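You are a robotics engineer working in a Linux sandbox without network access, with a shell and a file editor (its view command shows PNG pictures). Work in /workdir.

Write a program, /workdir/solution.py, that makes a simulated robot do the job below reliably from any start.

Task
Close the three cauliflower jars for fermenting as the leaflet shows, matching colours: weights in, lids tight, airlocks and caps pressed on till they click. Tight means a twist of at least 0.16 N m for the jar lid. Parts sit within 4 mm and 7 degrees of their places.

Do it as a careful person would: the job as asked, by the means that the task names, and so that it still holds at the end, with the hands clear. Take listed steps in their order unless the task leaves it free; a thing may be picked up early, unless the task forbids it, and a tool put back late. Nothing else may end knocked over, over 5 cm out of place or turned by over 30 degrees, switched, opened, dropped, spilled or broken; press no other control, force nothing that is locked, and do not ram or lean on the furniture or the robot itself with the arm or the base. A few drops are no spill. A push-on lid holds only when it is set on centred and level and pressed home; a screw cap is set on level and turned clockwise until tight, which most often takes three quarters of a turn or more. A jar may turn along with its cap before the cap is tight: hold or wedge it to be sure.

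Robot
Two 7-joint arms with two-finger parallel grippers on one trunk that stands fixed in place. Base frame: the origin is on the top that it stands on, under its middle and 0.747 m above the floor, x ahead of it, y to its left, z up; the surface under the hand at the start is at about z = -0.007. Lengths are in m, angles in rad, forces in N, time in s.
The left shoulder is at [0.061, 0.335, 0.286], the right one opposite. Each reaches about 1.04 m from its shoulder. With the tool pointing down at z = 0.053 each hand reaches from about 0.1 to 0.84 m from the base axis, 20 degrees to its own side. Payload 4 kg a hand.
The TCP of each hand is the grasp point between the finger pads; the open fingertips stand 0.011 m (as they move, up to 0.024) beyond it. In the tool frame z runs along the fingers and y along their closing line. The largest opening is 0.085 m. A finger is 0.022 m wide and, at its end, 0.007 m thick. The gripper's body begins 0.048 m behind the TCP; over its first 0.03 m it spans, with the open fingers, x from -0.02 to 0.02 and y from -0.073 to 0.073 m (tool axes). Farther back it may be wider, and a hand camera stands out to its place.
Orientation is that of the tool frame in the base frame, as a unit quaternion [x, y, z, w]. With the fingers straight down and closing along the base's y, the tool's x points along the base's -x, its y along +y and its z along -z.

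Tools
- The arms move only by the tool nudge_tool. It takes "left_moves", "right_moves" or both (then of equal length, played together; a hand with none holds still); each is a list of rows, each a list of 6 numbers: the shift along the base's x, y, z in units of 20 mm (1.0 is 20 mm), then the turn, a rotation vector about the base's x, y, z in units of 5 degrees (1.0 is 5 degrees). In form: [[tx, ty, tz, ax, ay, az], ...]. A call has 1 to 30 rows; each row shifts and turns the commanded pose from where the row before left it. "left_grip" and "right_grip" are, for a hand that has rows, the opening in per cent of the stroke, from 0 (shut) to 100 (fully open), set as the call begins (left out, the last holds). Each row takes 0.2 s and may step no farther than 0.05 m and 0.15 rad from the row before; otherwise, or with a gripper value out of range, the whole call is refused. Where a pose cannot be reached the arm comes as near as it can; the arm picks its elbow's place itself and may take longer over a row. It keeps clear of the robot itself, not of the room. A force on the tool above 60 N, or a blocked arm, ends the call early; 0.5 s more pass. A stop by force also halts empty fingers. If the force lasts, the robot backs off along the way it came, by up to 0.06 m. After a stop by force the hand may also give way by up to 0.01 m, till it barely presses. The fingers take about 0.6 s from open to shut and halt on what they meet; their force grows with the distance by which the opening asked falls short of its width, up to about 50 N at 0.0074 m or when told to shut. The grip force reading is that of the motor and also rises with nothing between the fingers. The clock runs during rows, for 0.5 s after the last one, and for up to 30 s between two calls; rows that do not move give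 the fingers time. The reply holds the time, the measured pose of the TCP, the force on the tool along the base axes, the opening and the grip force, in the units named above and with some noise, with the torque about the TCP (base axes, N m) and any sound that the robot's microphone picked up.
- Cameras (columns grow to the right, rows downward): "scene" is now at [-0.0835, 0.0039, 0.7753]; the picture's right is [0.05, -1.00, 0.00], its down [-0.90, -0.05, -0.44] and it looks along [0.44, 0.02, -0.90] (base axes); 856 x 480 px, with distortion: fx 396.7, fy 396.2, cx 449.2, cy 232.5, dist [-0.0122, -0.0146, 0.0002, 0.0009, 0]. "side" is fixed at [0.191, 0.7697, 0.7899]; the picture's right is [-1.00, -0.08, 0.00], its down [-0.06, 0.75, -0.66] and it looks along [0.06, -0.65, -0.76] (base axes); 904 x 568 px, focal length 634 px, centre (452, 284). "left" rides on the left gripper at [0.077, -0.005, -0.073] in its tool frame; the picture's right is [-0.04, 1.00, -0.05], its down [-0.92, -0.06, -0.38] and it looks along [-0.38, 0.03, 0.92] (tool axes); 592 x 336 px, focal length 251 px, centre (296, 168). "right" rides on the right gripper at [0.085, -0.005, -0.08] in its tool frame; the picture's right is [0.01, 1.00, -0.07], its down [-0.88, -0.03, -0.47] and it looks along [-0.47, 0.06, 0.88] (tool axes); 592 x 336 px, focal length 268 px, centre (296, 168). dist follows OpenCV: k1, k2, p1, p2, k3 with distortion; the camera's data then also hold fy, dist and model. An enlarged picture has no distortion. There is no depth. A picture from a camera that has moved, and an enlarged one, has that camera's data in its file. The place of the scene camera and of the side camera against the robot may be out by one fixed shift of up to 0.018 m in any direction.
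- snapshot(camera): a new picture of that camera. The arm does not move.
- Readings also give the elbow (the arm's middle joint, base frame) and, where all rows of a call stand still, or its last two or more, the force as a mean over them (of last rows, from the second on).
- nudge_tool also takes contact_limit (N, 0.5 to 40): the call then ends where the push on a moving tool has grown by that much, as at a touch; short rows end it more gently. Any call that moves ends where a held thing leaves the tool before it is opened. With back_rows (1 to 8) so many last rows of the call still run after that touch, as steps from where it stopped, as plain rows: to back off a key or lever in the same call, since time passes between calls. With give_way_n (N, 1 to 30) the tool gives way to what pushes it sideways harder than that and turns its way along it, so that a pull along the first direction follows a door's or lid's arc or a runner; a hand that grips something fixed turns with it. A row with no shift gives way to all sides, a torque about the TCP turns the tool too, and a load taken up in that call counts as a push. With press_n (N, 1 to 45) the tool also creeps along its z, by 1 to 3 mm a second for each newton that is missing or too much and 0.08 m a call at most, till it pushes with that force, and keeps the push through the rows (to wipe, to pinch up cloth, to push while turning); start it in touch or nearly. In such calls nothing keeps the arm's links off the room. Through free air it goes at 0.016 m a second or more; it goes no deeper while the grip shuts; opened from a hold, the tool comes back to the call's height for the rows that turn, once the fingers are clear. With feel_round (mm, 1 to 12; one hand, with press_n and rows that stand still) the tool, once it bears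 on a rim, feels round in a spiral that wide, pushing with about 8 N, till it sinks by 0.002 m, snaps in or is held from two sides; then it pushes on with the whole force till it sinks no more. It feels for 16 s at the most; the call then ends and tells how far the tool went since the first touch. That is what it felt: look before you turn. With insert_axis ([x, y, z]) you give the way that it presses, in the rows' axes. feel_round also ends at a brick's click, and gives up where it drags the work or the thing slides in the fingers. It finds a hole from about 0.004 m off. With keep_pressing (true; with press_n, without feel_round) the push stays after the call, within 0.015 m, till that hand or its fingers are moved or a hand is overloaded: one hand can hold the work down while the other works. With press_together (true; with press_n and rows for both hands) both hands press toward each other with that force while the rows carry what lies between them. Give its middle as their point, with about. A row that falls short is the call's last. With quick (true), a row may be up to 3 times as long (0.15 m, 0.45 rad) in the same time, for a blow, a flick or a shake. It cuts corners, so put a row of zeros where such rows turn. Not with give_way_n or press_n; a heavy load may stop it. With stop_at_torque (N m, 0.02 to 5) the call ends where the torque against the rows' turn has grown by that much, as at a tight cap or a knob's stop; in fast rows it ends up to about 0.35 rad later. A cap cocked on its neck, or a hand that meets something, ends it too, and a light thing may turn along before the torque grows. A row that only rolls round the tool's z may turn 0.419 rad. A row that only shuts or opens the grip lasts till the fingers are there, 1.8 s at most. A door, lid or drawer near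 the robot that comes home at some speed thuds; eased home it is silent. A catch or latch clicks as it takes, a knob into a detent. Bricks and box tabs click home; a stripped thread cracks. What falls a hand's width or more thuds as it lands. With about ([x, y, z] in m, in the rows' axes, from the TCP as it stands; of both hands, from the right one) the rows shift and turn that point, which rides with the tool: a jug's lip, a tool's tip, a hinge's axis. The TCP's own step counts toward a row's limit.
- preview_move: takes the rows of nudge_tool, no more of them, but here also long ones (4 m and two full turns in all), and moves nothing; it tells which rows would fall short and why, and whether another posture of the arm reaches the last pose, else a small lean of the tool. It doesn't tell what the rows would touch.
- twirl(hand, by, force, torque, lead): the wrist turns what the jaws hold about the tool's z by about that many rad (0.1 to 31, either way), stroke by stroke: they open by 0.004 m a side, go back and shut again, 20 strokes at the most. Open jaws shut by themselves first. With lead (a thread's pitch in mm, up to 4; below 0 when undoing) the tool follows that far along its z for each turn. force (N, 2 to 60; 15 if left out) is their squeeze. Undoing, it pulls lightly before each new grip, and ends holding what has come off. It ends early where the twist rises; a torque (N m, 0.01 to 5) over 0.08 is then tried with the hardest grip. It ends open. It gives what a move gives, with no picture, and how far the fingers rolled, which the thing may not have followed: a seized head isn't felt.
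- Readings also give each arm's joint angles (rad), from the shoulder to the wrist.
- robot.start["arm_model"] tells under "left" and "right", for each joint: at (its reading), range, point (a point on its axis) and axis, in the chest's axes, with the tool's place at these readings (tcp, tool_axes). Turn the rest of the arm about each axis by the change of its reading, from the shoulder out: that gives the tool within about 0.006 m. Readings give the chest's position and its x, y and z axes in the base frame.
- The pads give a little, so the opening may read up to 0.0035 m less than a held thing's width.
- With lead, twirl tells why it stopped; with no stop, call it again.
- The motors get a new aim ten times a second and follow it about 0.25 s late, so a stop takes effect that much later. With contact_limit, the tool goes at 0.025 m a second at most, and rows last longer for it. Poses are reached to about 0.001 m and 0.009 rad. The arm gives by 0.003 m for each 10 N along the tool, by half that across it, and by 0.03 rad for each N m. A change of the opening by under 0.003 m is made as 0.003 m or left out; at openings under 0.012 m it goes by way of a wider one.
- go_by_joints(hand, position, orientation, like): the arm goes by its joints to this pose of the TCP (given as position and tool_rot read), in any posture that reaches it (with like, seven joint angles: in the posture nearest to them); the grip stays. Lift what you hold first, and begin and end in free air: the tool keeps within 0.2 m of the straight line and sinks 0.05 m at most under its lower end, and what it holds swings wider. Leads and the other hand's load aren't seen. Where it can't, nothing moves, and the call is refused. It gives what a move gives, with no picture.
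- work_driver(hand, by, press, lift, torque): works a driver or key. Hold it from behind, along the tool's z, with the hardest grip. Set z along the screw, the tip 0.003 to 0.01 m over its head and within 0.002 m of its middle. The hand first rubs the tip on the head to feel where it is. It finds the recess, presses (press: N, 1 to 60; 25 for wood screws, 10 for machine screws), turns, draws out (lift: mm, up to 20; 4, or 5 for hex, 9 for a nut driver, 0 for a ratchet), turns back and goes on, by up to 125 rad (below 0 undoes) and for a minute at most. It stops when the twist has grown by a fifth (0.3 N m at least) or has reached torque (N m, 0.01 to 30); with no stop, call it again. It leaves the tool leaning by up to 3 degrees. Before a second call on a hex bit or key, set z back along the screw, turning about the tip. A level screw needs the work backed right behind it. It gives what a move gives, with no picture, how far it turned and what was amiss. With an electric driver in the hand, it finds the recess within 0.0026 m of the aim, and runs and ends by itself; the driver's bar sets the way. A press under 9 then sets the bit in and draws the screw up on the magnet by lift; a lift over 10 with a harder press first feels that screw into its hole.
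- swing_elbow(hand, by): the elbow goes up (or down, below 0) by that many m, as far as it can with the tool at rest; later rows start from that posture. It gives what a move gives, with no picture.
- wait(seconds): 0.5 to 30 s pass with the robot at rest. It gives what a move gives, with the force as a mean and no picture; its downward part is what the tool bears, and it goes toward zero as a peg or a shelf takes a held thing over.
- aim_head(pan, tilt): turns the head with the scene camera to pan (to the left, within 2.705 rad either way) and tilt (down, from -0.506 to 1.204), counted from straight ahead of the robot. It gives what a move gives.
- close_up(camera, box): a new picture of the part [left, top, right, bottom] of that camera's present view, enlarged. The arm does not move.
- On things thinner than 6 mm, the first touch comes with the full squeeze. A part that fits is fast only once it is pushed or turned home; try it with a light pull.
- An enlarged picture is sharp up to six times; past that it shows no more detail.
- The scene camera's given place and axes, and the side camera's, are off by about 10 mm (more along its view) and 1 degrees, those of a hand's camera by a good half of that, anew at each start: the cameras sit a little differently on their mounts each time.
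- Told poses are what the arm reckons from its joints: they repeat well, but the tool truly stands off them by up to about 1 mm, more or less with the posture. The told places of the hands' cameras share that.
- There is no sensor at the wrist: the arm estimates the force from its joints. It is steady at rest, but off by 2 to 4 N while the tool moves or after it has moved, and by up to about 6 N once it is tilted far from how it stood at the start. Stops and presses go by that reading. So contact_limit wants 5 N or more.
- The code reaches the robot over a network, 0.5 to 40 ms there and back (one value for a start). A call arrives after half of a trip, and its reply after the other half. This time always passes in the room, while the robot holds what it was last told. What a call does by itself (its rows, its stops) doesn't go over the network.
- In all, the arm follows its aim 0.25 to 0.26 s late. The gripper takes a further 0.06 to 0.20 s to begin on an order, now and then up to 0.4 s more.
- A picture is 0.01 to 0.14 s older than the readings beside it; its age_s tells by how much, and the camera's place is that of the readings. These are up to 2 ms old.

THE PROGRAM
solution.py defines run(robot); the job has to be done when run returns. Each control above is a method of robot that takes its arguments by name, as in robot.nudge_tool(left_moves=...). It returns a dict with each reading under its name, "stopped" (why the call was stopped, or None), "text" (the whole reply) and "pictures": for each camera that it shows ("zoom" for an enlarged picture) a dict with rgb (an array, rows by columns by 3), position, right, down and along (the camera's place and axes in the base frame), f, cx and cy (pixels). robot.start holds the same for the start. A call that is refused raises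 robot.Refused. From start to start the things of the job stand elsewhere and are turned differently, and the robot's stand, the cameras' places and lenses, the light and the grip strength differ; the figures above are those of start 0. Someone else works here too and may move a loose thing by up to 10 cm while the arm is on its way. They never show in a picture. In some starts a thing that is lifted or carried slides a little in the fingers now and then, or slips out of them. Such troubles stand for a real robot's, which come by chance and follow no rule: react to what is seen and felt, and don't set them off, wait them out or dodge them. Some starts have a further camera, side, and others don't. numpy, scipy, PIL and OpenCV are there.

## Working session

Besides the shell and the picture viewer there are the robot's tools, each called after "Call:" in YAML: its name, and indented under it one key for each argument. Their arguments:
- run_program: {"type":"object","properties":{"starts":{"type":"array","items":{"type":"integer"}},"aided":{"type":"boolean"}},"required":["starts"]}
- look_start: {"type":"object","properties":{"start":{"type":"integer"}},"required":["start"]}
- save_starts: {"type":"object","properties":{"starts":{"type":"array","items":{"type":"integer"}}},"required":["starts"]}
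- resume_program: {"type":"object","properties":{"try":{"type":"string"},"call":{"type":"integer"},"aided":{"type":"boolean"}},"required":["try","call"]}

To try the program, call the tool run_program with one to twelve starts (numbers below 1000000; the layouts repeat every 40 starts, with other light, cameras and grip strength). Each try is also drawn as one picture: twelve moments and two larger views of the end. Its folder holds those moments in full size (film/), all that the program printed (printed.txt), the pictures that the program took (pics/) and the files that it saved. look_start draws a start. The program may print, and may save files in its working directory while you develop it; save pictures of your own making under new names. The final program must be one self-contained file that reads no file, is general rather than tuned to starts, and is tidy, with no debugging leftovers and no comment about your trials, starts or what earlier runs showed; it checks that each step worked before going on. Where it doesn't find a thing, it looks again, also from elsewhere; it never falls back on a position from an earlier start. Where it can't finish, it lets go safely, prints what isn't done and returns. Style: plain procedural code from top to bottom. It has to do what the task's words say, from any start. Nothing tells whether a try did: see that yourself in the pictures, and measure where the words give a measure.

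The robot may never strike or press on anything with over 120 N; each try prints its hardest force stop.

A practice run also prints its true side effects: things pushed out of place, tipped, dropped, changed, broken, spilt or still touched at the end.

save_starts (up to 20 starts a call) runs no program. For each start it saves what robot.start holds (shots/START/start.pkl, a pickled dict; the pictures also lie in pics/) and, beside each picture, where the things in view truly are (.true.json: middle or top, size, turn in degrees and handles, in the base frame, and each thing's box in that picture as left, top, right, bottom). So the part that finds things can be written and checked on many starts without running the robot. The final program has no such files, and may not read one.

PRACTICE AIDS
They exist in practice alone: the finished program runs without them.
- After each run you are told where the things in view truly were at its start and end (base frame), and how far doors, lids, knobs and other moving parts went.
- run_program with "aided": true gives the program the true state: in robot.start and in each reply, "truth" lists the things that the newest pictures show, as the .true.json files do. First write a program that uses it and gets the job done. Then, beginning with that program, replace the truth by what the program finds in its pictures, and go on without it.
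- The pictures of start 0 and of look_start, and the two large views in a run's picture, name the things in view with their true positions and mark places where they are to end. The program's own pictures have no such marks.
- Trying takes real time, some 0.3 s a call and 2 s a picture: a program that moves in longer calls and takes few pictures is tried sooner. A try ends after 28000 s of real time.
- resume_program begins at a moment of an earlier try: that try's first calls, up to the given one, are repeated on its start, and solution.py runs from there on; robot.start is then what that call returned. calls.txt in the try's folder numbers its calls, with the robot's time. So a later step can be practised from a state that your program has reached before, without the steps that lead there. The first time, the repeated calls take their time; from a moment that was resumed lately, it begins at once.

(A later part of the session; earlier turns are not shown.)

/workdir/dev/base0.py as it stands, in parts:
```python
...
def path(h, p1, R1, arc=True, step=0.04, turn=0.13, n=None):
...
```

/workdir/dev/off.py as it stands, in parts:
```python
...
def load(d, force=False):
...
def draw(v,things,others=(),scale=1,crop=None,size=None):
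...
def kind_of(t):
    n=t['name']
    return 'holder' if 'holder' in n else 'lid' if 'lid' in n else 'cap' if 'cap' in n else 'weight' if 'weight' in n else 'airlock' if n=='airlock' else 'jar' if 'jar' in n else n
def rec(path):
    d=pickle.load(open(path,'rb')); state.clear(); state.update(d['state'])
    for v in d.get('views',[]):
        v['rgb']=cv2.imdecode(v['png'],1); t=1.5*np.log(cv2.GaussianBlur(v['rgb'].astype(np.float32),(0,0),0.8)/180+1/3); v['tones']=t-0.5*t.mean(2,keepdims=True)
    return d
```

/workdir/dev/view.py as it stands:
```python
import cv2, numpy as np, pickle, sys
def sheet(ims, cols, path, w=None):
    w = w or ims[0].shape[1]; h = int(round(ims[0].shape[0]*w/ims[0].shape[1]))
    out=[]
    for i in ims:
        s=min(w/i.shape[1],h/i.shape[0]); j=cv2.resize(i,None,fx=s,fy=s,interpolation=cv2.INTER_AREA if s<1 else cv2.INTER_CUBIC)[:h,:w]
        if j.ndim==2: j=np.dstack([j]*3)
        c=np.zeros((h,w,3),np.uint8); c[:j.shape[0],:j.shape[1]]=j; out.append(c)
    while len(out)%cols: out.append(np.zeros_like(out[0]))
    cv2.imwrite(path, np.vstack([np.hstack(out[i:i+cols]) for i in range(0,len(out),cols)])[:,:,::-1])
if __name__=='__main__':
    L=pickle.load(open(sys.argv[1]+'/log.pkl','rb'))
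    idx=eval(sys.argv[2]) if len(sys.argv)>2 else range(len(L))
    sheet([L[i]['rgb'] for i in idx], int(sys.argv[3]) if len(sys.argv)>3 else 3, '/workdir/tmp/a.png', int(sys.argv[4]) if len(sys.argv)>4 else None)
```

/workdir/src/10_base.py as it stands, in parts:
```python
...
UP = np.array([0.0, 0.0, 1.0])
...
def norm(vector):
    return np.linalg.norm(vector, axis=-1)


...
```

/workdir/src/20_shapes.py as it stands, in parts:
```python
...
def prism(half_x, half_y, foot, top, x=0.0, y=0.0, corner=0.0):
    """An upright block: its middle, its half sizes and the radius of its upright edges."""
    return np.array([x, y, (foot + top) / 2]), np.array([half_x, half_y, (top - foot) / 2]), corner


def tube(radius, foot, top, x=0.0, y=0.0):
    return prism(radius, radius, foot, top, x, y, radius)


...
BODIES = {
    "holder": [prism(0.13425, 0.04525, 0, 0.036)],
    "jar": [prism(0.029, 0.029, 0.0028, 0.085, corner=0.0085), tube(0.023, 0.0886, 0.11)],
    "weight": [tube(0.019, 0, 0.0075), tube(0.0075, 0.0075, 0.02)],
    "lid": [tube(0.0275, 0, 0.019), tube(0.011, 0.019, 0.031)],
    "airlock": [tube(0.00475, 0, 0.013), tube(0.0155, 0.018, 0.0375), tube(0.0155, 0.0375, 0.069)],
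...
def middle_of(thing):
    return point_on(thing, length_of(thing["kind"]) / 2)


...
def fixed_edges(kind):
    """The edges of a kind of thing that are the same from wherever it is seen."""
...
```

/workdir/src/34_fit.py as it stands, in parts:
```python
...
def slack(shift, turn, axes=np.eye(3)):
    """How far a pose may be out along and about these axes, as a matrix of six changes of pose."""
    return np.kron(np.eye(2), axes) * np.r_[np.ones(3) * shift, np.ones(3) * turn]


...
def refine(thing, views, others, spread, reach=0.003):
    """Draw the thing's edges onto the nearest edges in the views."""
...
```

Call:
run_program:
  starts: [46,47,48,49,50,52,53,55,56,57]
  aided: true

```text
start 46: the program ran to its end; ended at 874 s after 438 calls; force stops 0; side effects: none; picture: runs/020_start46/film.png
truly, at the start (base frame, m): jar holder middle [0.285, -0.045, 0.018], turned -23.0 degrees; turmeric cauliflower jar middle [0.344, 0.232, 0.063], turned -41.0 degrees; pickle weight middle [0.254, 0.238, 0.018], turned -151.0 degrees; beet cauliflower jar middle [0.307, 0.164, 0.063], turned -115.0 degrees; pickle weight middle [0.193, 0.217, 0.018], turned 60.0 degrees; chilli cauliflower jar middle [0.358, 0.322, 0.063], turned -119.0 degrees; pickle weight middle [0.283, -0.401, 0.018], turned 99.0 degrees; jar lid middle [0.374, -0.26, 0.024], turned -131.0 degrees; airlock middle [0.292, -0.318, 0.024], turned -87.0 degrees; airlock cap middle [0.249, -0.27, 0.014], turned -94.0 degrees; jar lid middle [0.374, -0.462, 0.024], turned -57.0 degrees; airlock middle [0.479, -0.319, 0.023], turned -176.0 degrees; airlock cap middle [0.267, 0.354, 0.014], turned 149.0 degrees; jar lid middle [0.37, -0.344, 0.024], turned -76.0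 degrees; airlock middle [0.464, -0.396, 0.024], turned -127.0 degrees; airlock cap middle [0.223, -0.205, 0.006], turned 91.0 degrees
truly, at the end (base frame, m): jar holder middle [0.284, -0.046, 0.018], turned -25.0 degrees; turmeric cauliflower jar middle [0.204, -0.008, 0.069], turned -115.0 degrees; pickle weight middle [0.286, -0.046, 0.113], turned -176.0 degrees; beet cauliflower jar middle [0.285, -0.046, 0.069], turned -115.0 degrees; chilli cauliflower jar middle [0.363, -0.083, 0.069], turned -116.0 degrees; pickle weight middle [0.203, -0.008, 0.113], turned -172.0 degrees; jar lid middle [0.204, -0.008, 0.125], turned 92.0 degrees; airlock middle [0.204, -0.008, 0.162], turned -148.0 degrees; airlock cap middle [0.204, -0.008, 0.194], turned -50.0 degrees; jar lid middle [0.285, -0.046, 0.125], turned -149.0 degrees; airlock middle [0.285, -0.046, 0.162], turned -151.0 degrees; airlock cap middle [0.285, -0.046, 0.194], turned 81.0 degrees; jar lid middle [0.363, -0.083, 0.125], turned 146.0 degrees; airlock middle [0.363, -0.083, 0.162], turned -122.0 degrees; airlock cap middle [0.363, -0.083, 0.194], turned 90.0 degrees; parts board middle [0.365, -0.357, 0.014], turned -85.0 degrees
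The yellow jar is closed.
The purple jar is closed.
The red jar is closed.

start 47: the program ran to its end; ended at 877 s after 441 calls; force stops 0; side effects: none; picture: runs/020_start47/film.png
truly, at the start (base frame, m): jar holder middle [0.332, 0.04, 0.015], turned -8.0 degrees; turmeric cauliflower jar middle [0.44, 0.461, 0.06], turned 162.0 degrees; pickle weight middle [0.353, 0.497, 0.015], turned 74.0 degrees; beet cauliflower jar middle [0.415, 0.269, 0.06], turned -131.0 degrees; pickle weight middle [0.273, 0.361, 0.015], turned -21.0 degrees; chilli cauliflower jar middle [0.412, 0.375, 0.06], turned -161.0 degrees; pickle weight middle [0.32, 0.289, 0.015], turned 1.0 degrees; jar lid middle [0.329, -0.303, 0.02], turned 46.0 degrees; airlock middle [0.468, -0.058, 0.012], turned 88.0 degrees; airlock cap middle [0.288, -0.102, 0.011], turned -36.0 degrees; jar lid middle [0.331, -0.211, 0.02], turned 117.0 degrees; airlock middle [0.421, -0.262, 0.026], turned -130.0 degrees; airlock cap middle [0.262, -0.166, 0.011], turned -86.0 degrees; jar lid middle [0.371, -0.154, 0.02], turned 134.0 degrees; airlock middle [0.425, -0.32, 0.046], turned -98.0 degrees; airlock cap middle [0.248, -0.253, 0.011], turned 162.0 degrees
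truly, at the end (base frame, m): jar holder middle [0.332, 0.039, 0.015], turned -9.0 degrees; turmeric cauliflower jar middle [0.245, 0.054, 0.066], turned 80.0 degrees; pickle weight middle [0.419, 0.024, 0.11], turned 3.0 degrees; beet cauliflower jar middle [0.332, 0.04, 0.066], turned 171.0 degrees; pickle weight middle [0.332, 0.039, 0.11], turned -73.0 degrees; chilli cauliflower jar middle [0.42, 0.025, 0.066], turned 172.0 degrees; pickle weight middle [0.244, 0.054, 0.11], turned -45.0 degrees; jar lid middle [0.245, 0.054, 0.122], turned -77.0 degrees; airlock middle [0.245, 0.054, 0.159], turned 72.0 degrees; airlock cap middle [0.245, 0.054, 0.191], turned -21.0 degrees; jar lid middle [0.332, 0.04, 0.122], turned -26.0 degrees; airlock middle [0.332, 0.04, 0.159], turned -132.0 degrees; airlock cap middle [0.332, 0.04, 0.191], turned -71.0 degrees; jar lid middle [0.42, 0.025, 0.122], turned -93.0 degrees; airlock middle [0.42, 0.025, 0.159], turned -61.0 degrees; airlock cap middle [0.42, 0.025, 0.191], turned -160.0 degrees
red lid: the lid isn't where it should be.
The yellow jar is closed.
The purple jar is closed.
The red jar is closed.

start 48: the program ran to its end; ended at 1076 s after 550 calls; force stops 0; side effects: none; picture: runs/020_start48/film.png
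truly, at the start (base frame, m): jar holder middle [0.279, -0.021, 0.01], turned 144.0 degrees; turmeric cauliflower jar middle [0.338, 0.295, 0.055], turned -68.0 degrees; pickle weight middle [0.309, -0.213, 0.01], turned 37.0 degrees; beet cauliflower jar middle [0.328, 0.39, 0.055], turned 65.0 degrees; pickle weight middle [0.194, 0.3, 0.01], turned 145.0 degrees; chilli cauliflower jar middle [0.381, 0.208, 0.055], turned 108.0 degrees; pickle weight middle [0.228, 0.354, 0.01], turned 152.0 degrees; jar lid middle [0.389, -0.372, 0.016], turned 165.0 degrees; airlock middle [0.446, -0.236, 0.016], turned -126.0 degrees; airlock cap middle [0.305, -0.289, 0.007], turned 145.0 degrees; jar lid middle [0.387, -0.289, 0.016], turned 156.0 degrees; airlock middle [0.564, -0.322, 0.008], turned 170.0 degrees; airlock cap middle [0.287, -0.35, 0.007], turned -171.0 degrees; jar lid middle [0.369, -0.191, 0.016], turned -117.0 degrees; airlock middle [0.478, -0.367, 0.016], turned -115.0 degrees; airlock cap middle [0.287, 0.207, 0.007], turned -156.0 degrees
truly, at the end (base frame, m): jar holder middle [0.278, -0.022, 0.01], turned 141.0 degrees; turmeric cauliflower jar middle [0.347, -0.077, 0.061], turned -129.0 degrees; pickle weight middle [0.346, -0.077, 0.105], turned 42.0 degrees; beet cauliflower jar middle [0.278, -0.021, 0.061], turned 51.0 degrees; pickle weight middle [0.208, 0.034, 0.105], turned 84.0 degrees; chilli cauliflower jar middle [0.209, 0.035, 0.061], turned 50.0 degrees; pickle weight middle [0.278, -0.021, 0.105], turned 45.0 degrees; jar lid middle [0.347, -0.077, 0.117], turned 35.0 degrees; airlock middle [0.347, -0.077, 0.154], turned -144.0 degrees; airlock cap middle [0.347, -0.077, 0.186], turned 154.0 degrees; jar lid middle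 [0.278, -0.021, 0.117], turned 95.0 degrees; airlock middle [0.278, -0.021, 0.154], turned 132.0 degrees; airlock cap middle [0.278, -0.021, 0.186], turned -94.0 degrees; jar lid middle [0.209, 0.035, 0.117], turned 123.0 degrees; airlock middle [0.209, 0.035, 0.154], turned 131.0 degrees; airlock cap middle [0.209, 0.035, 0.186], turned 168.0 degrees
red lid: it has been moved.
red airlock: it has been moved.
The yellow jar is closed.
The purple jar is closed.
The red jar is closed.

start 49: the program ran to its end; ended at 1009 s after 526 calls; force stops 0; side effects: none; picture: runs/020_start49/film.png
truly, at the start (base frame, m): jar holder middle [0.341, 0.006, 0.012], turned -30.0 degrees; turmeric cauliflower jar middle [0.414, 0.245, 0.057], turned 149.0 degrees; pickle weight middle [0.211, -0.403, 0.012], turned -92.0 degrees; beet cauliflower jar middle [0.395, 0.154, 0.057], turned -109.0 degrees; pickle weight middle [0.33, 0.237, 0.012], turned -56.0 degrees; chilli cauliflower jar middle [0.462, 0.312, 0.057], turned 161.0 degrees; pickle weight middle [0.32, 0.135, 0.012], turned 102.0 degrees; jar lid middle [0.422, -0.326, 0.017], turned 146.0 degrees; airlock middle [0.449, -0.202, 0.009], turned -18.0 degrees; airlock cap middle [0.369, 0.297, 0.008], turned -19.0 degrees; jar lid middle [0.294, -0.359, 0.017], turned -26.0 degrees; airlock middle [0.25, -0.169, 0.009], turned 108.0 degrees; airlock cap middle [0.238, -0.284, 0.008], turned 97.0 degrees; jar lid middle [0.327, -0.281, 0.017], turned -43.0 degrees; airlock middle [0.388, -0.423, 0.017], turned 90.0 degrees; airlock cap middle [0.211, -0.249, 0.008], turned -108.0 degrees
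truly, at the end (base frame, m): jar holder middle [0.341, 0.006, 0.012], turned -30.0 degrees; turmeric cauliflower jar middle [0.265, 0.051, 0.063], turned 59.0 degrees; pickle weight middle [0.416, -0.038, 0.107], turned -78.0 degrees; beet cauliflower jar middle [0.34, 0.006, 0.063], turned -121.0 degrees; pickle weight middle [0.34, 0.007, 0.107], turned -91.0 degrees; chilli cauliflower jar middle [0.416, -0.038, 0.063], turned 150.0 degrees; pickle weight middle [0.264, 0.05, 0.107], turned 74.0 degrees; jar lid middle [0.265, 0.051, 0.118], turned 3.0 degrees; airlock middle [0.265, 0.051, 0.156], turned -143.0 degrees; airlock cap middle [0.265, 0.051, 0.188], turned -73.0 degrees; jar lid middle [0.34, 0.006, 0.118], turned -102.0 degrees; airlock middle [0.34, 0.006, 0.156], turned -179.0 degrees; airlock cap middle [0.34, 0.006, 0.188], turned -177.0 degrees; jar lid middle [0.416, -0.038, 0.118], turned 174.0 degrees; airlock middle [0.416, -0.038, 0.156], turned -132.0 degrees; airlock cap middle [0.416, -0.038, 0.188], turned -72.0 degrees
purple airlock: the airlock isn't where it should be.
The yellow jar is closed.
The purple jar is closed.
The red jar is closed.

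start 50: the program ran to its end; ended at 965 s after 486 calls; force stops 0; side effects: none; picture: runs/020_start50/film.png
truly, at the start (base frame, m): jar holder middle [0.355, 0.029, 0.009], turned 3.0 degrees; turmeric cauliflower jar middle [0.33, 0.305, 0.054], turned 47.0 degrees; pickle weight middle [0.297, 0.509, 0.009], turned 36.0 degrees; beet cauliflower jar middle [0.35, 0.407, 0.054], turned -31.0 degrees; pickle weight middle [0.201, 0.459, 0.006], turned -171.0 degrees; chilli cauliflower jar middle [0.409, 0.476, 0.054], turned 59.0 degrees; pickle weight middle [0.195, -0.144, 0.009], turned 129.0 degrees; jar lid middle [0.284, -0.085, 0.014], turned -145.0 degrees; airlock middle [0.37, -0.153, 0.014], turned -137.0 degrees; airlock cap middle [0.166, -0.272, 0.005], turned 83.0 degrees; jar lid middle [0.286, -0.166, 0.014], turned 60.0 degrees; airlock middle [0.455, -0.246, 0.006], turned 160.0 degrees; airlock cap middle [0.27, 0.336, 0.005], turned -177.0 degrees; jar lid middle [0.331, -0.235, 0.014], turned -38.0 degrees; airlock middle [0.381, -0.045, 0.006], turned 101.0 degrees; airlock cap middle [0.18, -0.076, 0.005], turned 40.0 degrees
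truly, at the end (base frame, m): jar holder middle [0.355, 0.029, 0.009], turned 3.0 degrees; turmeric cauliflower jar middle [0.268, 0.024, 0.06], turned 2.0 degrees; pickle weight middle [0.356, 0.03, 0.104], turned -29.0 degrees; beet cauliflower jar middle [0.355, 0.029, 0.06], turned -89.0 degrees; pickle weight middle [0.444, 0.034, 0.104], turned 73.0 degrees; chilli cauliflower jar middle [0.443, 0.033, 0.06], turned 2.0 degrees; pickle weight middle [0.268, 0.025, 0.104], turned 130.0 degrees; jar lid middle [0.268, 0.024, 0.116], turned 59.0 degrees; airlock middle [0.268, 0.024, 0.153], turned 172.0 degrees; airlock cap middle [0.268, 0.024, 0.185], turned 154.0 degrees; jar lid middle [0.355, 0.029, 0.116], turned -96.0 degrees; airlock middle [0.355, 0.029, 0.153], turned -30.0 degrees; airlock cap middle [0.355, 0.029, 0.185], turned 142.0 degrees; jar lid middle [0.443, 0.033, 0.116], turned -172.0 degrees; airlock middle [0.443, 0.033, 0.153], turned 4.0 degrees; airlock cap middle [0.443, 0.033, 0.185], turned -1.0 degrees
The yellow jar is closed.
The purple jar is closed.
The red jar is closed.

start 52: the program ran to its end; ended at 917 s after 470 calls; force stops 0; side effects: none; picture: runs/020_start52/film.png
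truly, at the start (base frame, m): jar holder middle [0.291, 0.077, 0.017], turned -4.0 degrees; turmeric cauliflower jar middle [0.325, 0.327, 0.062], turned 117.0 degrees; pickle weight middle [0.184, 0.367, 0.017], turned 178.0 degrees; beet cauliflower jar middle [0.357, 0.217, 0.062], turned 135.0 degrees; pickle weight middle [0.39, -0.209, 0.017], turned -89.0 degrees; chilli cauliflower jar middle [0.223, 0.432, 0.062], turned -72.0 degrees; pickle weight middle [0.191, 0.311, 0.017], turned 40.0 degrees; jar lid middle [0.327, -0.189, 0.022], turned 160.0 degrees; airlock middle [0.252, -0.194, 0.022], turned 23.0 degrees; airlock cap middle [0.262, 0.292, 0.013], turned 161.0 degrees; jar lid middle [0.32, -0.263, 0.022], turned 20.0 degrees; airlock middle [0.444, -0.288, 0.022], turned -37.0 degrees; airlock cap middle [0.279, -0.372, 0.013], turned 93.0 degrees; jar lid middle [0.35, -0.346, 0.022], turned -156.0 degrees; airlock middle [0.25, -0.309, 0.022], turned -26.0 degrees; airlock cap middle [0.211, -0.103, 0.005], turned 119.0 degrees
truly, at the end (base frame, m): jar holder middle [0.291, 0.077, 0.017], turned -5.0 degrees; turmeric cauliflower jar middle [0.203, 0.085, 0.068], turned 85.0 degrees; pickle weight middle [0.378, 0.071, 0.112], turned 127.0 degrees; beet cauliflower jar middle [0.291, 0.077, 0.068], turned 84.0 degrees; pickle weight middle [0.203, 0.085, 0.112], turned -26.0 degrees; chilli cauliflower jar middle [0.379, 0.07, 0.068], turned -96.0 degrees; pickle weight middle [0.291, 0.076, 0.112], turned 30.0 degrees; jar lid middle [0.203, 0.085, 0.124], turned 19.0 degrees; airlock middle [0.203, 0.085, 0.161], turned -172.0 degrees; airlock cap middle [0.203, 0.085, 0.193], turned 112.0 degrees; jar lid middle [0.291, 0.077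, 0.124], turned -99.0 degrees; airlock middle [0.291, 0.077, 0.161], turned -132.0 degrees; airlock cap middle [0.291, 0.077, 0.193], turned 136.0 degrees; jar lid middle [0.379, 0.07, 0.124], turned 85.0 degrees; airlock middle [0.379, 0.07, 0.161], turned -132.0 degrees; airlock cap middle [0.379, 0.07, 0.193], turned 116.0 degrees
The yellow jar is closed.
The purple jar is closed.
The red jar is closed.

start 53: the program ran to its end; ended at 898 s after 444 calls; force stops 0; side effects: none; picture: runs/020_start53/film.png
truly, at the start (base frame, m): jar holder middle [0.3, 0.053, 0.012], turned -85.0 degrees; turmeric cauliflower jar middle [0.363, 0.365, 0.057], turned -30.0 degrees; pickle weight middle [0.174, 0.482, 0.004], turned 12.0 degrees; beet cauliflower jar middle [0.358, 0.472, 0.057], turned 82.0 degrees; pickle weight middle [0.266, 0.375, 0.012], turned -4.0 degrees; chilli cauliflower jar middle [0.37, 0.258, 0.057], turned 71.0 degrees; pickle weight middle [0.232, 0.313, 0.012], turned 149.0 degrees; jar lid middle [0.353, -0.305, 0.017], turned -130.0 degrees; airlock middle [0.214, -0.075, 0.009], turned -163.0 degrees; airlock cap middle [0.228, -0.17, 0.008], turned 67.0 degrees; jar lid middle [0.335, -0.22, 0.017], turned 82.0 degrees; airlock middle [0.517, 0.044, 0.009], turned 56.0 degrees; airlock cap middle [0.259, -0.214, 0.008], turned 51.0 degrees; jar lid middle [0.406, -0.173, 0.017], turned -179.0 degrees; airlock middle [0.51, -0.298, 0.009], turned 150.0 degrees; airlock cap middle [0.297, -0.15, 0.008], turned -18.0 degrees
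truly, at the end (base frame, m): jar holder middle [0.299, 0.054, 0.012], turned -86.0 degrees; turmeric cauliflower jar middle [0.292, 0.142, 0.063], turned -86.0 degrees; pickle weight middle [0.307, -0.034, 0.107], turned -96.0 degrees; beet cauliflower jar middle [0.299, 0.053, 0.063], turned 3.0 degrees; pickle weight middle [0.29, 0.142, 0.107], turned -48.0 degrees; chilli cauliflower jar middle [0.306, -0.034, 0.063], turned 4.0 degrees; pickle weight middle [0.3, 0.054, 0.107], turned 102.0 degrees; jar lid middle [0.292, 0.142, 0.118], turned 122.0 degrees; airlock middle [0.292, 0.142, 0.156], turned -130.0 degrees; airlock cap middle [0.292, 0.142, 0.188], turned 28.0 degrees; jar lid middle [0.299, 0.053, 0.118], turned -50.0 degrees; airlock middle [0.299, 0.053, 0.156], turned -40.0 degrees; airlock cap middle [0.299, 0.053, 0.188], turned 80.0 degrees; jar lid middle [0.306, -0.034, 0.118], turned 28.0 degrees; airlock middle [0.306, -0.034, 0.156], turned 110.0 degrees; airlock cap middle [0.306, -0.034, 0.188], turned -13.0 degrees
The yellow jar is closed.
The purple jar is closed.
The red jar is closed.

start 55: the program ran to its end; ended at 1055 s after 544 calls; force stops 0; side effects: none; picture: runs/020_start55/film.png
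truly, at the start (base frame, m): jar holder middle [0.235, 0.005, 0.009], turned -3.0 degrees; turmeric cauliflower jar middle [0.293, 0.308, 0.054], turned -173.0 degrees; pickle weight middle [0.248, 0.358, 0.009], turned -133.0 degrees; beet cauliflower jar middle [0.307, 0.206, 0.054], turned 4.0 degrees; pickle weight middle [0.153, -0.279, 0.009], turned 74.0 degrees; chilli cauliflower jar middle [0.373, 0.366, 0.05], turned 177.0 degrees; pickle weight middle [0.154, 0.239, 0.009], turned 83.0 degrees; jar lid middle [0.283, -0.274, 0.014], turned -30.0 degrees; airlock middle [0.358, -0.333, 0.014], turned -97.0 degrees; airlock cap middle [0.161, -0.218, 0.005], turned -180.0 degrees; jar lid middle [0.357, -0.128, 0.006], turned -79.0 degrees; airlock middle [0.239, -0.194, 0.014], turned -143.0 degrees; airlock cap middle [0.149, -0.384, 0.005], turned -58.0 degrees; jar lid middle [0.237, -0.384, 0.014], turned 113.0 degrees; airlock middle [0.346, -0.376, 0.04], turned -176.0 degrees; airlock cap middle [0.18, 0.287, 0.005], turned -171.0 degrees
truly, at the end (base frame, m): jar holder middle [0.235, 0.005, 0.009], turned -3.0 degrees; turmeric cauliflower jar middle [0.147, 0.01, 0.06], turned 177.0 degrees; pickle weight middle [0.148, 0.01, 0.104], turned 155.0 degrees; beet cauliflower jar middle [0.235, 0.005, 0.06], turned -2.0 degrees; pickle weight middle [0.323, 0.001, 0.104], turned 49.0 degrees; chilli cauliflower jar middle [0.322, 0.0, 0.06], turned 177.0 degrees; pickle weight middle [0.235, 0.006, 0.104], turned 172.0 degrees; jar lid middle [0.147, 0.01, 0.116], turned -123.0 degrees; airlock middle [0.147, 0.01, 0.153], turned 172.0 degrees; airlock cap middle [0.147, 0.01, 0.185], turned 157.0 degrees; jar lid middle [0.235, 0.005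, 0.116], turned 145.0 degrees; airlock middle [0.235, 0.005, 0.153], turned -141.0 degrees; airlock cap middle [0.235, 0.005, 0.185], turned -61.0 degrees; jar lid middle [0.322, 0.0, 0.116], turned 20.0 degrees; airlock middle [0.322, 0.0, 0.153], turned -111.0 degrees; airlock cap middle [0.322, 0.0, 0.185], turned -174.0 degrees
yellow weight: the weight isn't where it should be.
The yellow jar is closed.
The purple jar is closed.
The red jar is closed.

start 56: the program ran to its end; ended at 968 s after 487 calls; force stops 0; side effects: none; picture: runs/020_start56/film.png
truly, at the start (base frame, m): jar holder middle [0.335, -0.016, 0.018], turned 165.0 degrees; turmeric cauliflower jar middle [0.349, 0.243, 0.063], turned -161.0 degrees; pickle weight middle [0.208, -0.266, 0.018], turned -82.0 degrees; beet cauliflower jar middle [0.219, 0.197, 0.063], turned -91.0 degrees; pickle weight middle [0.307, 0.333, 0.018], turned 90.0 degrees; chilli cauliflower jar middle [0.391, 0.318, 0.063], turned -40.0 degrees; pickle weight middle [0.281, 0.105, 0.018], turned -127.0 degrees; jar lid middle [0.29, -0.257, 0.023], turned -101.0 degrees; airlock middle [0.565, -0.171, 0.015], turned 25.0 degrees; airlock cap middle [0.222, -0.188, 0.006], turned -15.0 degrees; jar lid middle [0.354, -0.311, 0.023], turned 177.0 degrees; airlock middle [0.393, -0.349, 0.023], turned 111.0 degrees; airlock cap middle [0.218, -0.405, 0.014], turned -94.0 degrees; jar lid middle [0.342, -0.424, 0.023], turned -71.0 degrees; airlock middle [0.28, -0.365, 0.023], turned 30.0 degrees; airlock cap middle [0.228, 0.317, 0.014], turned 128.0 degrees
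truly, at the end (base frame, m): jar holder middle [0.335, -0.016, 0.018], turned 165.0 degrees; turmeric cauliflower jar middle [0.42, -0.039, 0.069], turned 165.0 degrees; pickle weight middle [0.25, 0.007, 0.113], turned -98.0 degrees; beet cauliflower jar middle [0.335, -0.015, 0.069], turned -106.0 degrees; pickle weight middle [0.421, -0.038, 0.113], turned 32.0 degrees; chilli cauliflower jar middle [0.25, 0.007, 0.069], turned -107.0 degrees; pickle weight middle [0.335, -0.015, 0.113], turned -145.0 degrees; jar lid middle [0.42, -0.039, 0.125], turned 109.0 degrees; airlock middle [0.42, -0.039, 0.162], turned 57.0 degrees; airlock cap middle [0.42, -0.039, 0.194], turned -25.0 degrees; jar lid middle [0.335, -0.015, 0.125], turned 49.0 degrees; airlock middle [0.335, -0.015, 0.162], turned 163.0 degrees; airlock cap middle [0.335, -0.015, 0.194], turned -19.0 degrees; jar lid middle [0.25, 0.007, 0.125], turned -112.0 degrees; airlock middle [0.25, 0.007, 0.162], turned -149.0 degrees; airlock cap middle [0.25, 0.007, 0.194], turned 178.0 degrees
red cap: it has been moved.
The yellow jar is closed.
The purple jar is closed.
The red jar is closed.

start 57: the program ran to its end; ended at 958 s after 490 calls; force stops 0; side effects: none; picture: runs/020_start57/film.png
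truly, at the start (base frame, m): jar holder middle [0.304, 0.075, 0.01], turned 154.0 degrees; turmeric cauliflower jar middle [0.424, 0.362, 0.055], turned -59.0 degrees; pickle weight middle [0.228, -0.24, 0.01], turned -8.0 degrees; beet cauliflower jar middle [0.438, 0.253, 0.055], turned -96.0 degrees; pickle weight middle [0.274, 0.485, 0.01], turned 21.0 degrees; chilli cauliflower jar middle [0.415, 0.467, 0.055], turned 98.0 degrees; pickle weight middle [0.365, 0.303, 0.01], turned 49.0 degrees; jar lid middle [0.303, -0.326, 0.016], turned 168.0 degrees; airlock middle [0.453, -0.077, 0.008], turned -23.0 degrees; airlock cap middle [0.28, 0.275, 0.007], turned -83.0 degrees; jar lid middle [0.291, -0.221, 0.016], turned -29.0 degrees; airlock middle [0.391, -0.205, 0.016], turned -102.0 degrees; airlock cap middle [0.21, -0.312, 0.007], turned -165.0 degrees; jar lid middle [0.3, -0.139, 0.016], turned 51.0 degrees; airlock middle [0.511, -0.26, 0.008], turned -141.0 degrees; airlock cap middle [0.219, -0.104, 0.004], turned 113.0 degrees
truly, at the end (base frame, m): jar holder middle [0.304, 0.075, 0.01], turned 154.0 degrees; turmeric cauliflower jar middle [0.383, 0.036, 0.061], turned -117.0 degrees; pickle weight middle [0.303, 0.076, 0.105], turned 10.0 degrees; beet cauliflower jar middle [0.303, 0.076, 0.061], turned -116.0 degrees; pickle weight middle [0.224, 0.113, 0.105], turned -48.0 degrees; chilli cauliflower jar middle [0.225, 0.113, 0.061], turned 63.0 degrees; pickle weight middle [0.383, 0.035, 0.105], turned -2.0 degrees; jar lid middle [0.383, 0.036, 0.117], turned 29.0 degrees; airlock middle [0.383, 0.036, 0.154], turned -138.0 degrees; airlock cap middle [0.383, 0.036, 0.186], turned -109.0 degrees; jar lid middle [0.303, 0.076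, 0.117], turned -160.0 degrees; airlock middle [0.303, 0.076, 0.154], turned -109.0 degrees; airlock cap middle [0.303, 0.076, 0.186], turned -123.0 degrees; jar lid middle [0.225, 0.113, 0.117], turned -88.0 degrees; airlock middle [0.225, 0.113, 0.154], turned -82.0 degrees; airlock cap middle [0.225, 0.113, 0.186], turned 120.0 degrees
purple lid: the lid isn't where it should be.
The yellow jar is closed.
The purple jar is closed.
The red jar is closed.
```

```bash
cd /workdir && cp -r src tmp/src_020 && python3 dev/dig.py 020 'REFUSED|again|forced drop|to move.*cost [1234]\.|END|near' | cut -c1-170; ls runs/020_start46 | grep -v pkl
```

```text
== 020_start46
  twirl [9.3, 9.2, 9.6] snap [33, 22, 33, 33, 22, 22]
== 020_start47
  jar yellow  66 160.8 check jar d [-0.5 0.5 0. ] m0.54 t4/0 e[ 1.8 3.1 -1.2]
  jar yellow  73 174.8 hold jar d [-7.9 -0.8 4.8] [ 0.8 -2.9 1.4] m0.62 t3/4 e[-1.6 -0.1 -6.1] w 0.0592
  jar purple  95 203.9 hold jar d [-1.5 -0.5 5. ] [ 0. 0.8 -0.5] m0.68 t1/0 e[-1.8 -0.4 -5.5] w 0.0584
  jar red  111 230.0 hold jar d [-2.1 0.1 5.2] [-0.4 0.9 1. ] m0.64 t1/0 e[-2.3 -0.2 -6.2] w 0.0584
  lid red  228 473.0 check FAILED lid m0.92 t0/0 e[ 7.5 61.4 -0.1]
  lid red  228 473.0 TROUBLE lid red the lid isn't where it should be ['fit_part', 'fetch', 'pick', 'close_on', 'check']
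  airlock purple  336 735.6 hold airlock d [-0.7 -0.1 3.5] [-0.1 -1.1 -0.9] m0.82 t1/0 e[-0.3 -0.6 -1.7] w 0.0304
  cap purple  402 826.7 check airlock d [-2. 4. 0.] m0.84 t0/0 e[ 0.6 1.1 -0.6]
  twirl [9.1, 9.3, 10.9] snap [33, 33, 33, 22, 22, 22]
== 020_start48
  lid red  252 518.3 check lid d [ 1.6 -30.8 0. ] m0.88 t0/0 e[ 0.1 -0.4 -1.3]
  lid red  252 518.3 TROUBLE lid red it has been moved ['fit_part', 'fetch', 'pick', 'close_on']
  airlock yellow  319 693.4 check airlock d [3.8 4.4 0. ] m0.78 t90/90 e[-0.1 -0.3 -1.4]
  airlock yellow  342 727.6 check lid d [-2.3 -4.4 0. ] m0.90 t0/0 e[ 0.7 -0.4 -1.3]
  airlock purple  363 765.2 hold airlock d [-0.3 -0.2 0.7] [-0.1 0.6 -0. ] m0.71 t44/46 e[ 0. 2.2 -0.9] w 0.0304
  airlock red  408 845.7 check airlock d [ -8.7 -17.2 0. ] m0.71 t90/90 e[-0.9 0.2 -2.5]
  airlock red  408 845.7 TROUBLE airlock red it has been moved ['fit_part', 'fetch', 'pick', 'close_on']
  airlock red  455 948.6 hold airlock d [-1.4 0. 3.4] [-0.3 -0.5 -1.2] m0.78 t1/0 e[-0.1 0.7 -3.2] w 0.0304
  cap purple  505 1015.5 check airlock d [-2.9 3. 0. ] m0.89 t0/0 e[-0.6 0.1 -0.8]
  twirl [9.5, 9.5, 9.3] snap [22, 33, 33, 22, 22, 22]
== 020_start49
  jar yellow  72 173.3 hold jar d [-1.2 0.6 1.9] [ 0.1 0. -0.3] m0.57 t0/0 e[-1.3 0.7 -2.6] w 0.0581
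  airlock purple  310 634.7 check airlock d [6.2 4.3 0. ] m0.71 t89/90 e[ -8.6 -11.7 -0.7]
  airlock purple  312 635.5 check FAILED airlock m0.71 t89/90 e[-32.6 -70.7 -0.7]
  airlock purple  312 635.5 TROUBLE airlock purple the airlock isn't where it should be ['fit_part', 'fetch', 'pick', 'close_on', 'check']
  cap red  513 991.8 check airlock d [-3.7 5.2 0. ] m0.77 t0/0 e[ 0.3 0.4 -0.8]
  twirl [9.3, 8.9, 9.4] snap [33, 33, 45, 33, 33, 22]
== 020_start50
  lid red  244 512.6 check lid d [ 0.6 -1.2 0. ] m0.88 t0/0 e[-0.1 -2.1 0.9]
  airlock red  361 780.7 check airlock d [ 3.7 -2.5 0. ] m0.72 t90/90 e[-0.3 0.7 1.4]
  twirl [9.1, 8.9, 9.2] snap [22, 33, 22, 33, 22, 22]
== 020_start52
  airlock purple  315 673.4 check airlock d [ 3.7 -2.5 0. ] m0.47 t91/90 e[ 0.5 -0.5 -0.1]
  cap red  453 894.7 check airlock d [-2.2 3.5 0. ] m0.81 t0/0 e[ 0.3 1.1 -0.6]
  twirl [8.9, 8.9, 8.9] snap [33, 22, 33, 22, 33, 33]
== 020_start53
  airlock red  332 743.5 check airlock d [-3.2 1.9 0. ] m0.85 t90/90 e[ 0.5 0.9 -1.7]
  twirl [9.2, 9.2, 9.1] snap [33, 33, 22, 22, 22, 33]
== 020_start55
  weight yellow  125 253.2 check FAILED weight m0.77 t0/0 e[-14. 49.6 -0. ]
  weight yellow  125 253.2 TROUBLE weight yellow the weight isn't where it should be ['fit_part', 'fetch', 'pick', 'close_on', 'check']
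  airlock yellow  346 725.6 check airlock d [0.6 4.1 0. ] m0.69 t90/90 e[-0.9 -0.3 1.1]
  twirl [9.1, 9.4, 9.3] snap [33, 22, 22, 22, 22, 22]
== 020_start56
  jar red  111 229.3 hold jar d [ 0.1 -0. 0.1] [-0. -0. 0.] m0.52 t0/0 e[1.4 0.4 2.7] w 0.0581
  airlock red  360 756.3 hold airlock d [-1.5 -0.5 1.4] [0.3 1.2 0.5] m0.82 t1/1 e[-1.2 2. -1.9] w 0.0307
  cap yellow  379 787.8 hold cap d [ 0.8 0.4 -4.5] [-0.1 0.7 2. ] m0.90 t1/0 e[0.7 0.2 0.8] w 0.0381
  cap red  440 875.0 check cap d [-12.5 -7.5 0. ] m0.63 t0/2 e[16.1 9.8 -1.2]
  cap red  440 875.0 TROUBLE cap red it has been moved ['fit_part', 'fetch', 'pick', 'close_on']
  twirl [9.5, 9.1, 9.1] snap [33, 33, 22, 22, 22, 22]
== 020_start57
  lid purple  208 402.6 check FAILED lid m0.87 t0/0 e[-27.6 11.5 -0.5]
  lid purple  208 402.6 TROUBLE lid purple the lid isn't where it should be ['fit_part', 'fetch', 'pick', 'close_on', 'check']
  airlock red  380 797.0 hold airlock d [-0.3 0.2 5.8] [ 0.1 -0.9 -0. ] m0.80 t1/0 e[-0.3 -0.1 -0. ] w 0.0302
  cap purple  437 881.4 check airlock d [-2.4 3. 0. ] m0.87 t0/0 e[ 0.1 -0. -0. ]
  twirl [9.3, 9.3, 9.3] snap [22, 33, 33, 22, 22, 22]
check airlock 79 match [0.43 0.47 0.58 0.76] err [ 0.7  1.6 14.5]
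check cap 70 match [0.63 0.69 0.72 0.85] err [ 0.7  1.9 18.8]
check holder 30 match [0.79 0.87 0.88 0.92] err [0.7 1.2 1.3]
check jar 122 match [0.54 0.55 0.55 0.68] err [0.6 1.9 3.6]
check lid 91 match [0.82 0.82 0.82 0.88] err [0.6 1.9 2.1]
check weight 39 match [0.59 0.63 0.64 0.76] err [0.7 1.3 2. ]
hold airlock 86 match [0.53 0.63 0.65 0.78] err [0.7 2.2 2.3]
hold cap 32 match [0.83 0.83 0.84 0.89] err [1.  1.4 1.9]
hold jar 30 match [0.49 0.51 0.51 0.57] err [0.8 1.8 2.3]
hold lid 31 match [0.85 0.85 0.85 0.88] err [0.6 1.4 1.4]
hold weight 30 match [0.53 0.56 0.57 0.65] err [0.8 1.7 1.8]
all.txt
calls.txt
film
film.png
out.txt
pics
printed.txt
solution.py
```

View /workdir/runs/020_start46/film.png

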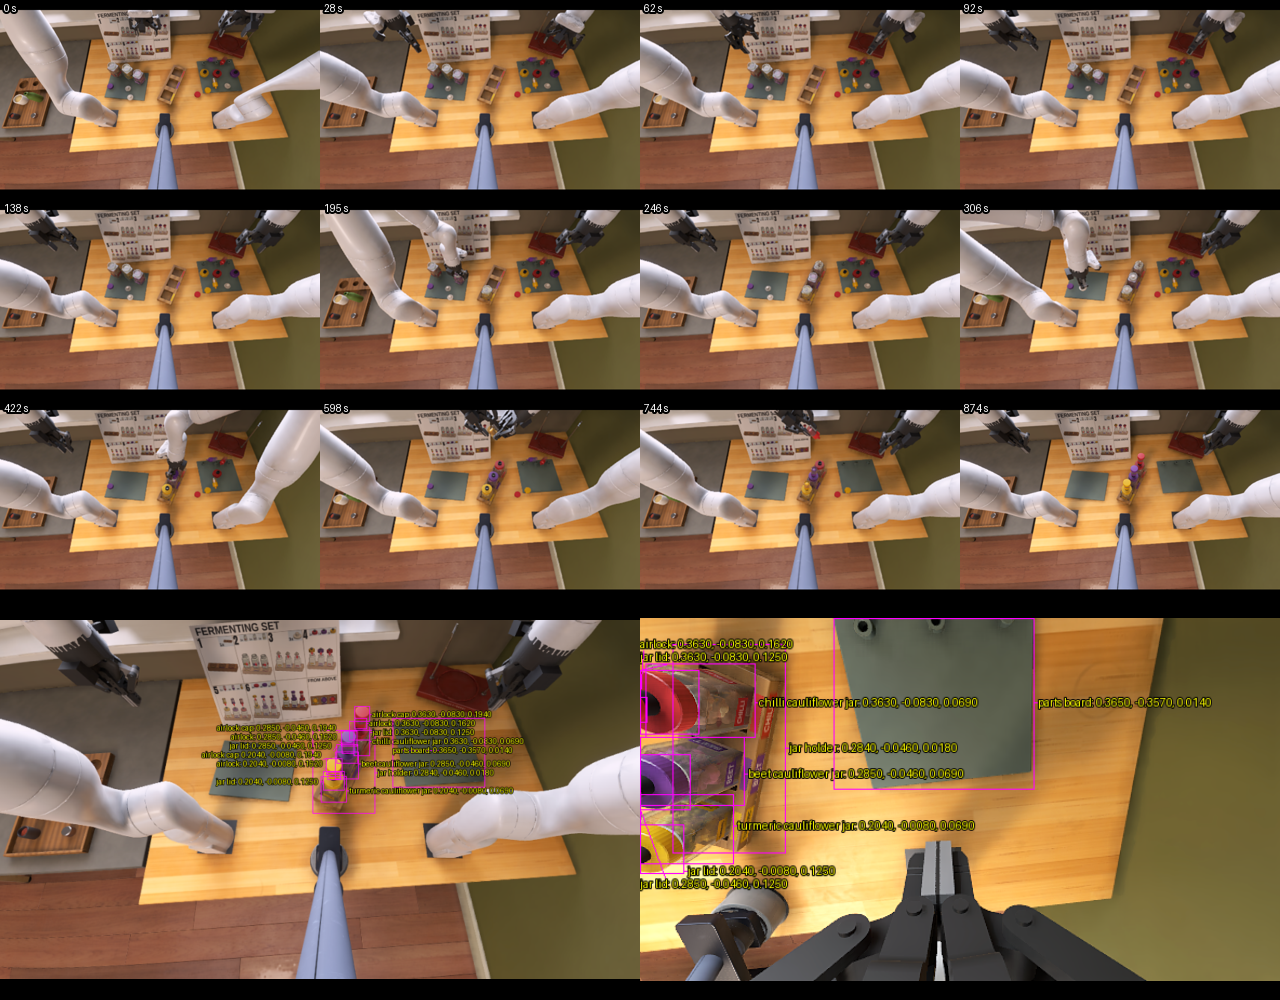

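```bash
cd /workdir && cat > dev/t28.py <<'E'
import sys; sys.path.insert(0,'/workdir/dev')
exec(open('/workdir/dev/off.py').read())
ims=[]
for p in ('020_start47/v0095','018_start5/v0091'):
    d=rec('/workdir/runs/%s_hold.pkl'%p); v=d['views'][0]
    ims+=[draw(v,[d['thing']]),draw(v,[d['fit']])]
sheet(ims,2,'/workdir/tmp/a.png',800)
E
python3 dev/t28.py
```

```text
(no output)
```

View /workdir/tmp/a.png

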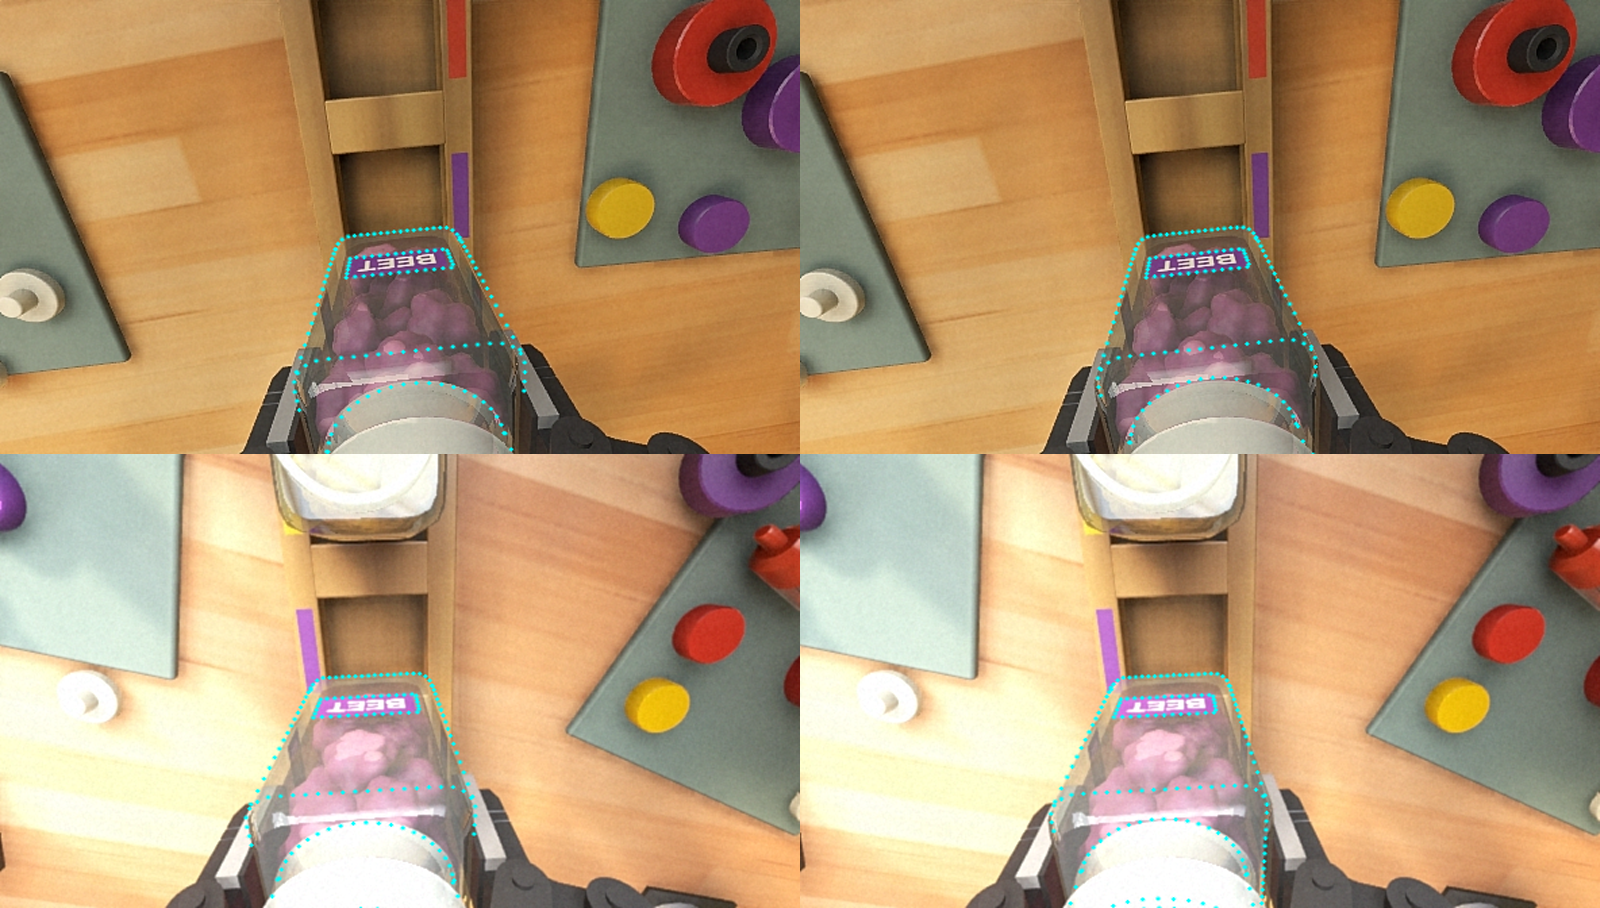

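```bash
cd /workdir && cat > dev/t29.py <<'E'
import sys; sys.path.insert(0,'/workdir/dev')
exec(open('/workdir/dev/off.py').read()); cv2.setNumThreads(1)
S=[]
for p in sorted(glob.glob('/workdir/runs/0[12][08]_*/v0[01]*_%s.pkl'%sys.argv[1])):
    d=pickle.load(open(p,'rb'))
    if d['thing']['kind']!='jar' or d['thing'].get('jar'): continue
    d=rec(p); t=dict(d['thing']); x=min([x for x in d['truth'] if kind_of(x)=='jar'],key=lambda x:norm(x['centre']-middle_of(t)))
    if x['tilt']>1: continue
    t['pos']=t['pos']+UP*(x['centre'][2]-middle_of(t)[2]); S.append((t,d['views'],d['others']))
print(len(S))
P=dict(lw=18.8,l0=28,l1=44,c=8.5,h=29,f=2.8,top=85,n0=88.6,nr=23)
def score(P):
    global LABEL
    LABEL=np.array([[29.1,-P['lw'],P['l0']],[29.1,P['lw'],P['l0']],[29.1,P['lw'],P['l1']],[29.1,-P['lw'],P['l1']]])/1000
    BODIES['jar']=[prism(P['h']/1000,P['h']/1000,P['f']/1000,P['top']/1000,corner=P['c']/1000),tube(P['nr']/1000,P['n0']/1000,0.11)]; fixed_edges.cache_clear()
    return np.mean([refine(t,v,o,slack([0.002,0.002,0],[0.003,0.003,0.02]),0.0012)['match'] for t,v,o in S])
for k,ds in dict(lw=(-1.2,-0.8,-0.4,0,0.4),l0=(-1,-0.5,0,0.5,1),l1=(-1,-0.5,0,0.5,1),c=(-1,0,1,2,3,4),f=(-1,0,1),top=(-2,-1,0,1,2,3),nr=(-0.8,-0.4,0,0.4),n0=(-1,0,1),h=(-0.6,-0.3,0)).items():
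    r=[score({**P,k:P[k]+x}) for x in ds]; print(k,P[k],ds,np.round(r,3)); P[k]+=ds[int(np.argmax(r))]
print(P)
E
export OMP_NUM_THREADS=1; python3 dev/t29.py hold > tmp/o1 & python3 dev/t29.py check > tmp/o2; wait; cat tmp/o1 tmp/o2
```

```text
41
lw 18.8 (-1.2, -0.8, -0.4, 0, 0.4) [0.518 0.522 0.517 0.509 0.5  ]
l0 28 (-1, -0.5, 0, 0.5, 1) [0.517 0.522 0.522 0.524 0.521]
l1 44 (-1, -0.5, 0, 0.5, 1) [0.511 0.522 0.524 0.522 0.52 ]
c 8.5 (-1, 0, 1, 2, 3, 4) [0.497 0.524 0.555 0.582 0.594 0.587]
f 2.8 (-1, 0, 1) [0.588 0.594 0.593]
top 85 (-2, -1, 0, 1, 2, 3) [0.595 0.596 0.594 0.581 0.573 0.569]
nr 23 (-0.8, -0.4, 0, 0.4) [0.532 0.558 0.596 0.621]
n0 88.6 (-1, 0, 1) [0.609 0.621 0.581]
h 29 (-0.6, -0.3, 0) [0.595 0.614 0.621]
{'lw': 18.0, 'l0': 28.5, 'l1': 44, 'c': 11.5, 'h': 29, 'f': 2.8, 'top': 84, 'n0': 88.6, 'nr': 23.4}
42
lw 18.8 (-1.2, -0.8, -0.4, 0, 0.4) [0.622 0.625 0.621 0.617 0.61 ]
l0 28 (-1, -0.5, 0, 0.5, 1) [0.621 0.622 0.625 0.626 0.625]
l1 44 (-1, -0.5, 0, 0.5, 1) [0.617 0.624 0.626 0.627 0.627]
c 8.5 (-1, 0, 1, 2, 3, 4) [0.611 0.627 0.642 0.65  0.651 0.639]
f 2.8 (-1, 0, 1) [0.648 0.651 0.652]
top 85 (-2, -1, 0, 1, 2, 3) [0.638 0.648 0.652 0.647 0.632 0.615]
nr 23 (-0.8, -0.4, 0, 0.4) [0.573 0.605 0.652 0.669]
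n0 88.6 (-1, 0, 1) [0.661 0.669 0.666]
h 29 (-0.6, -0.3, 0) [0.62  0.652 0.669]
{'lw': 18.0, 'l0': 28.5, 'l1': 45, 'c': 11.5, 'h': 29, 'f': 3.8, 'top': 85, 'n0': 88.6, 'nr': 23.4}
```

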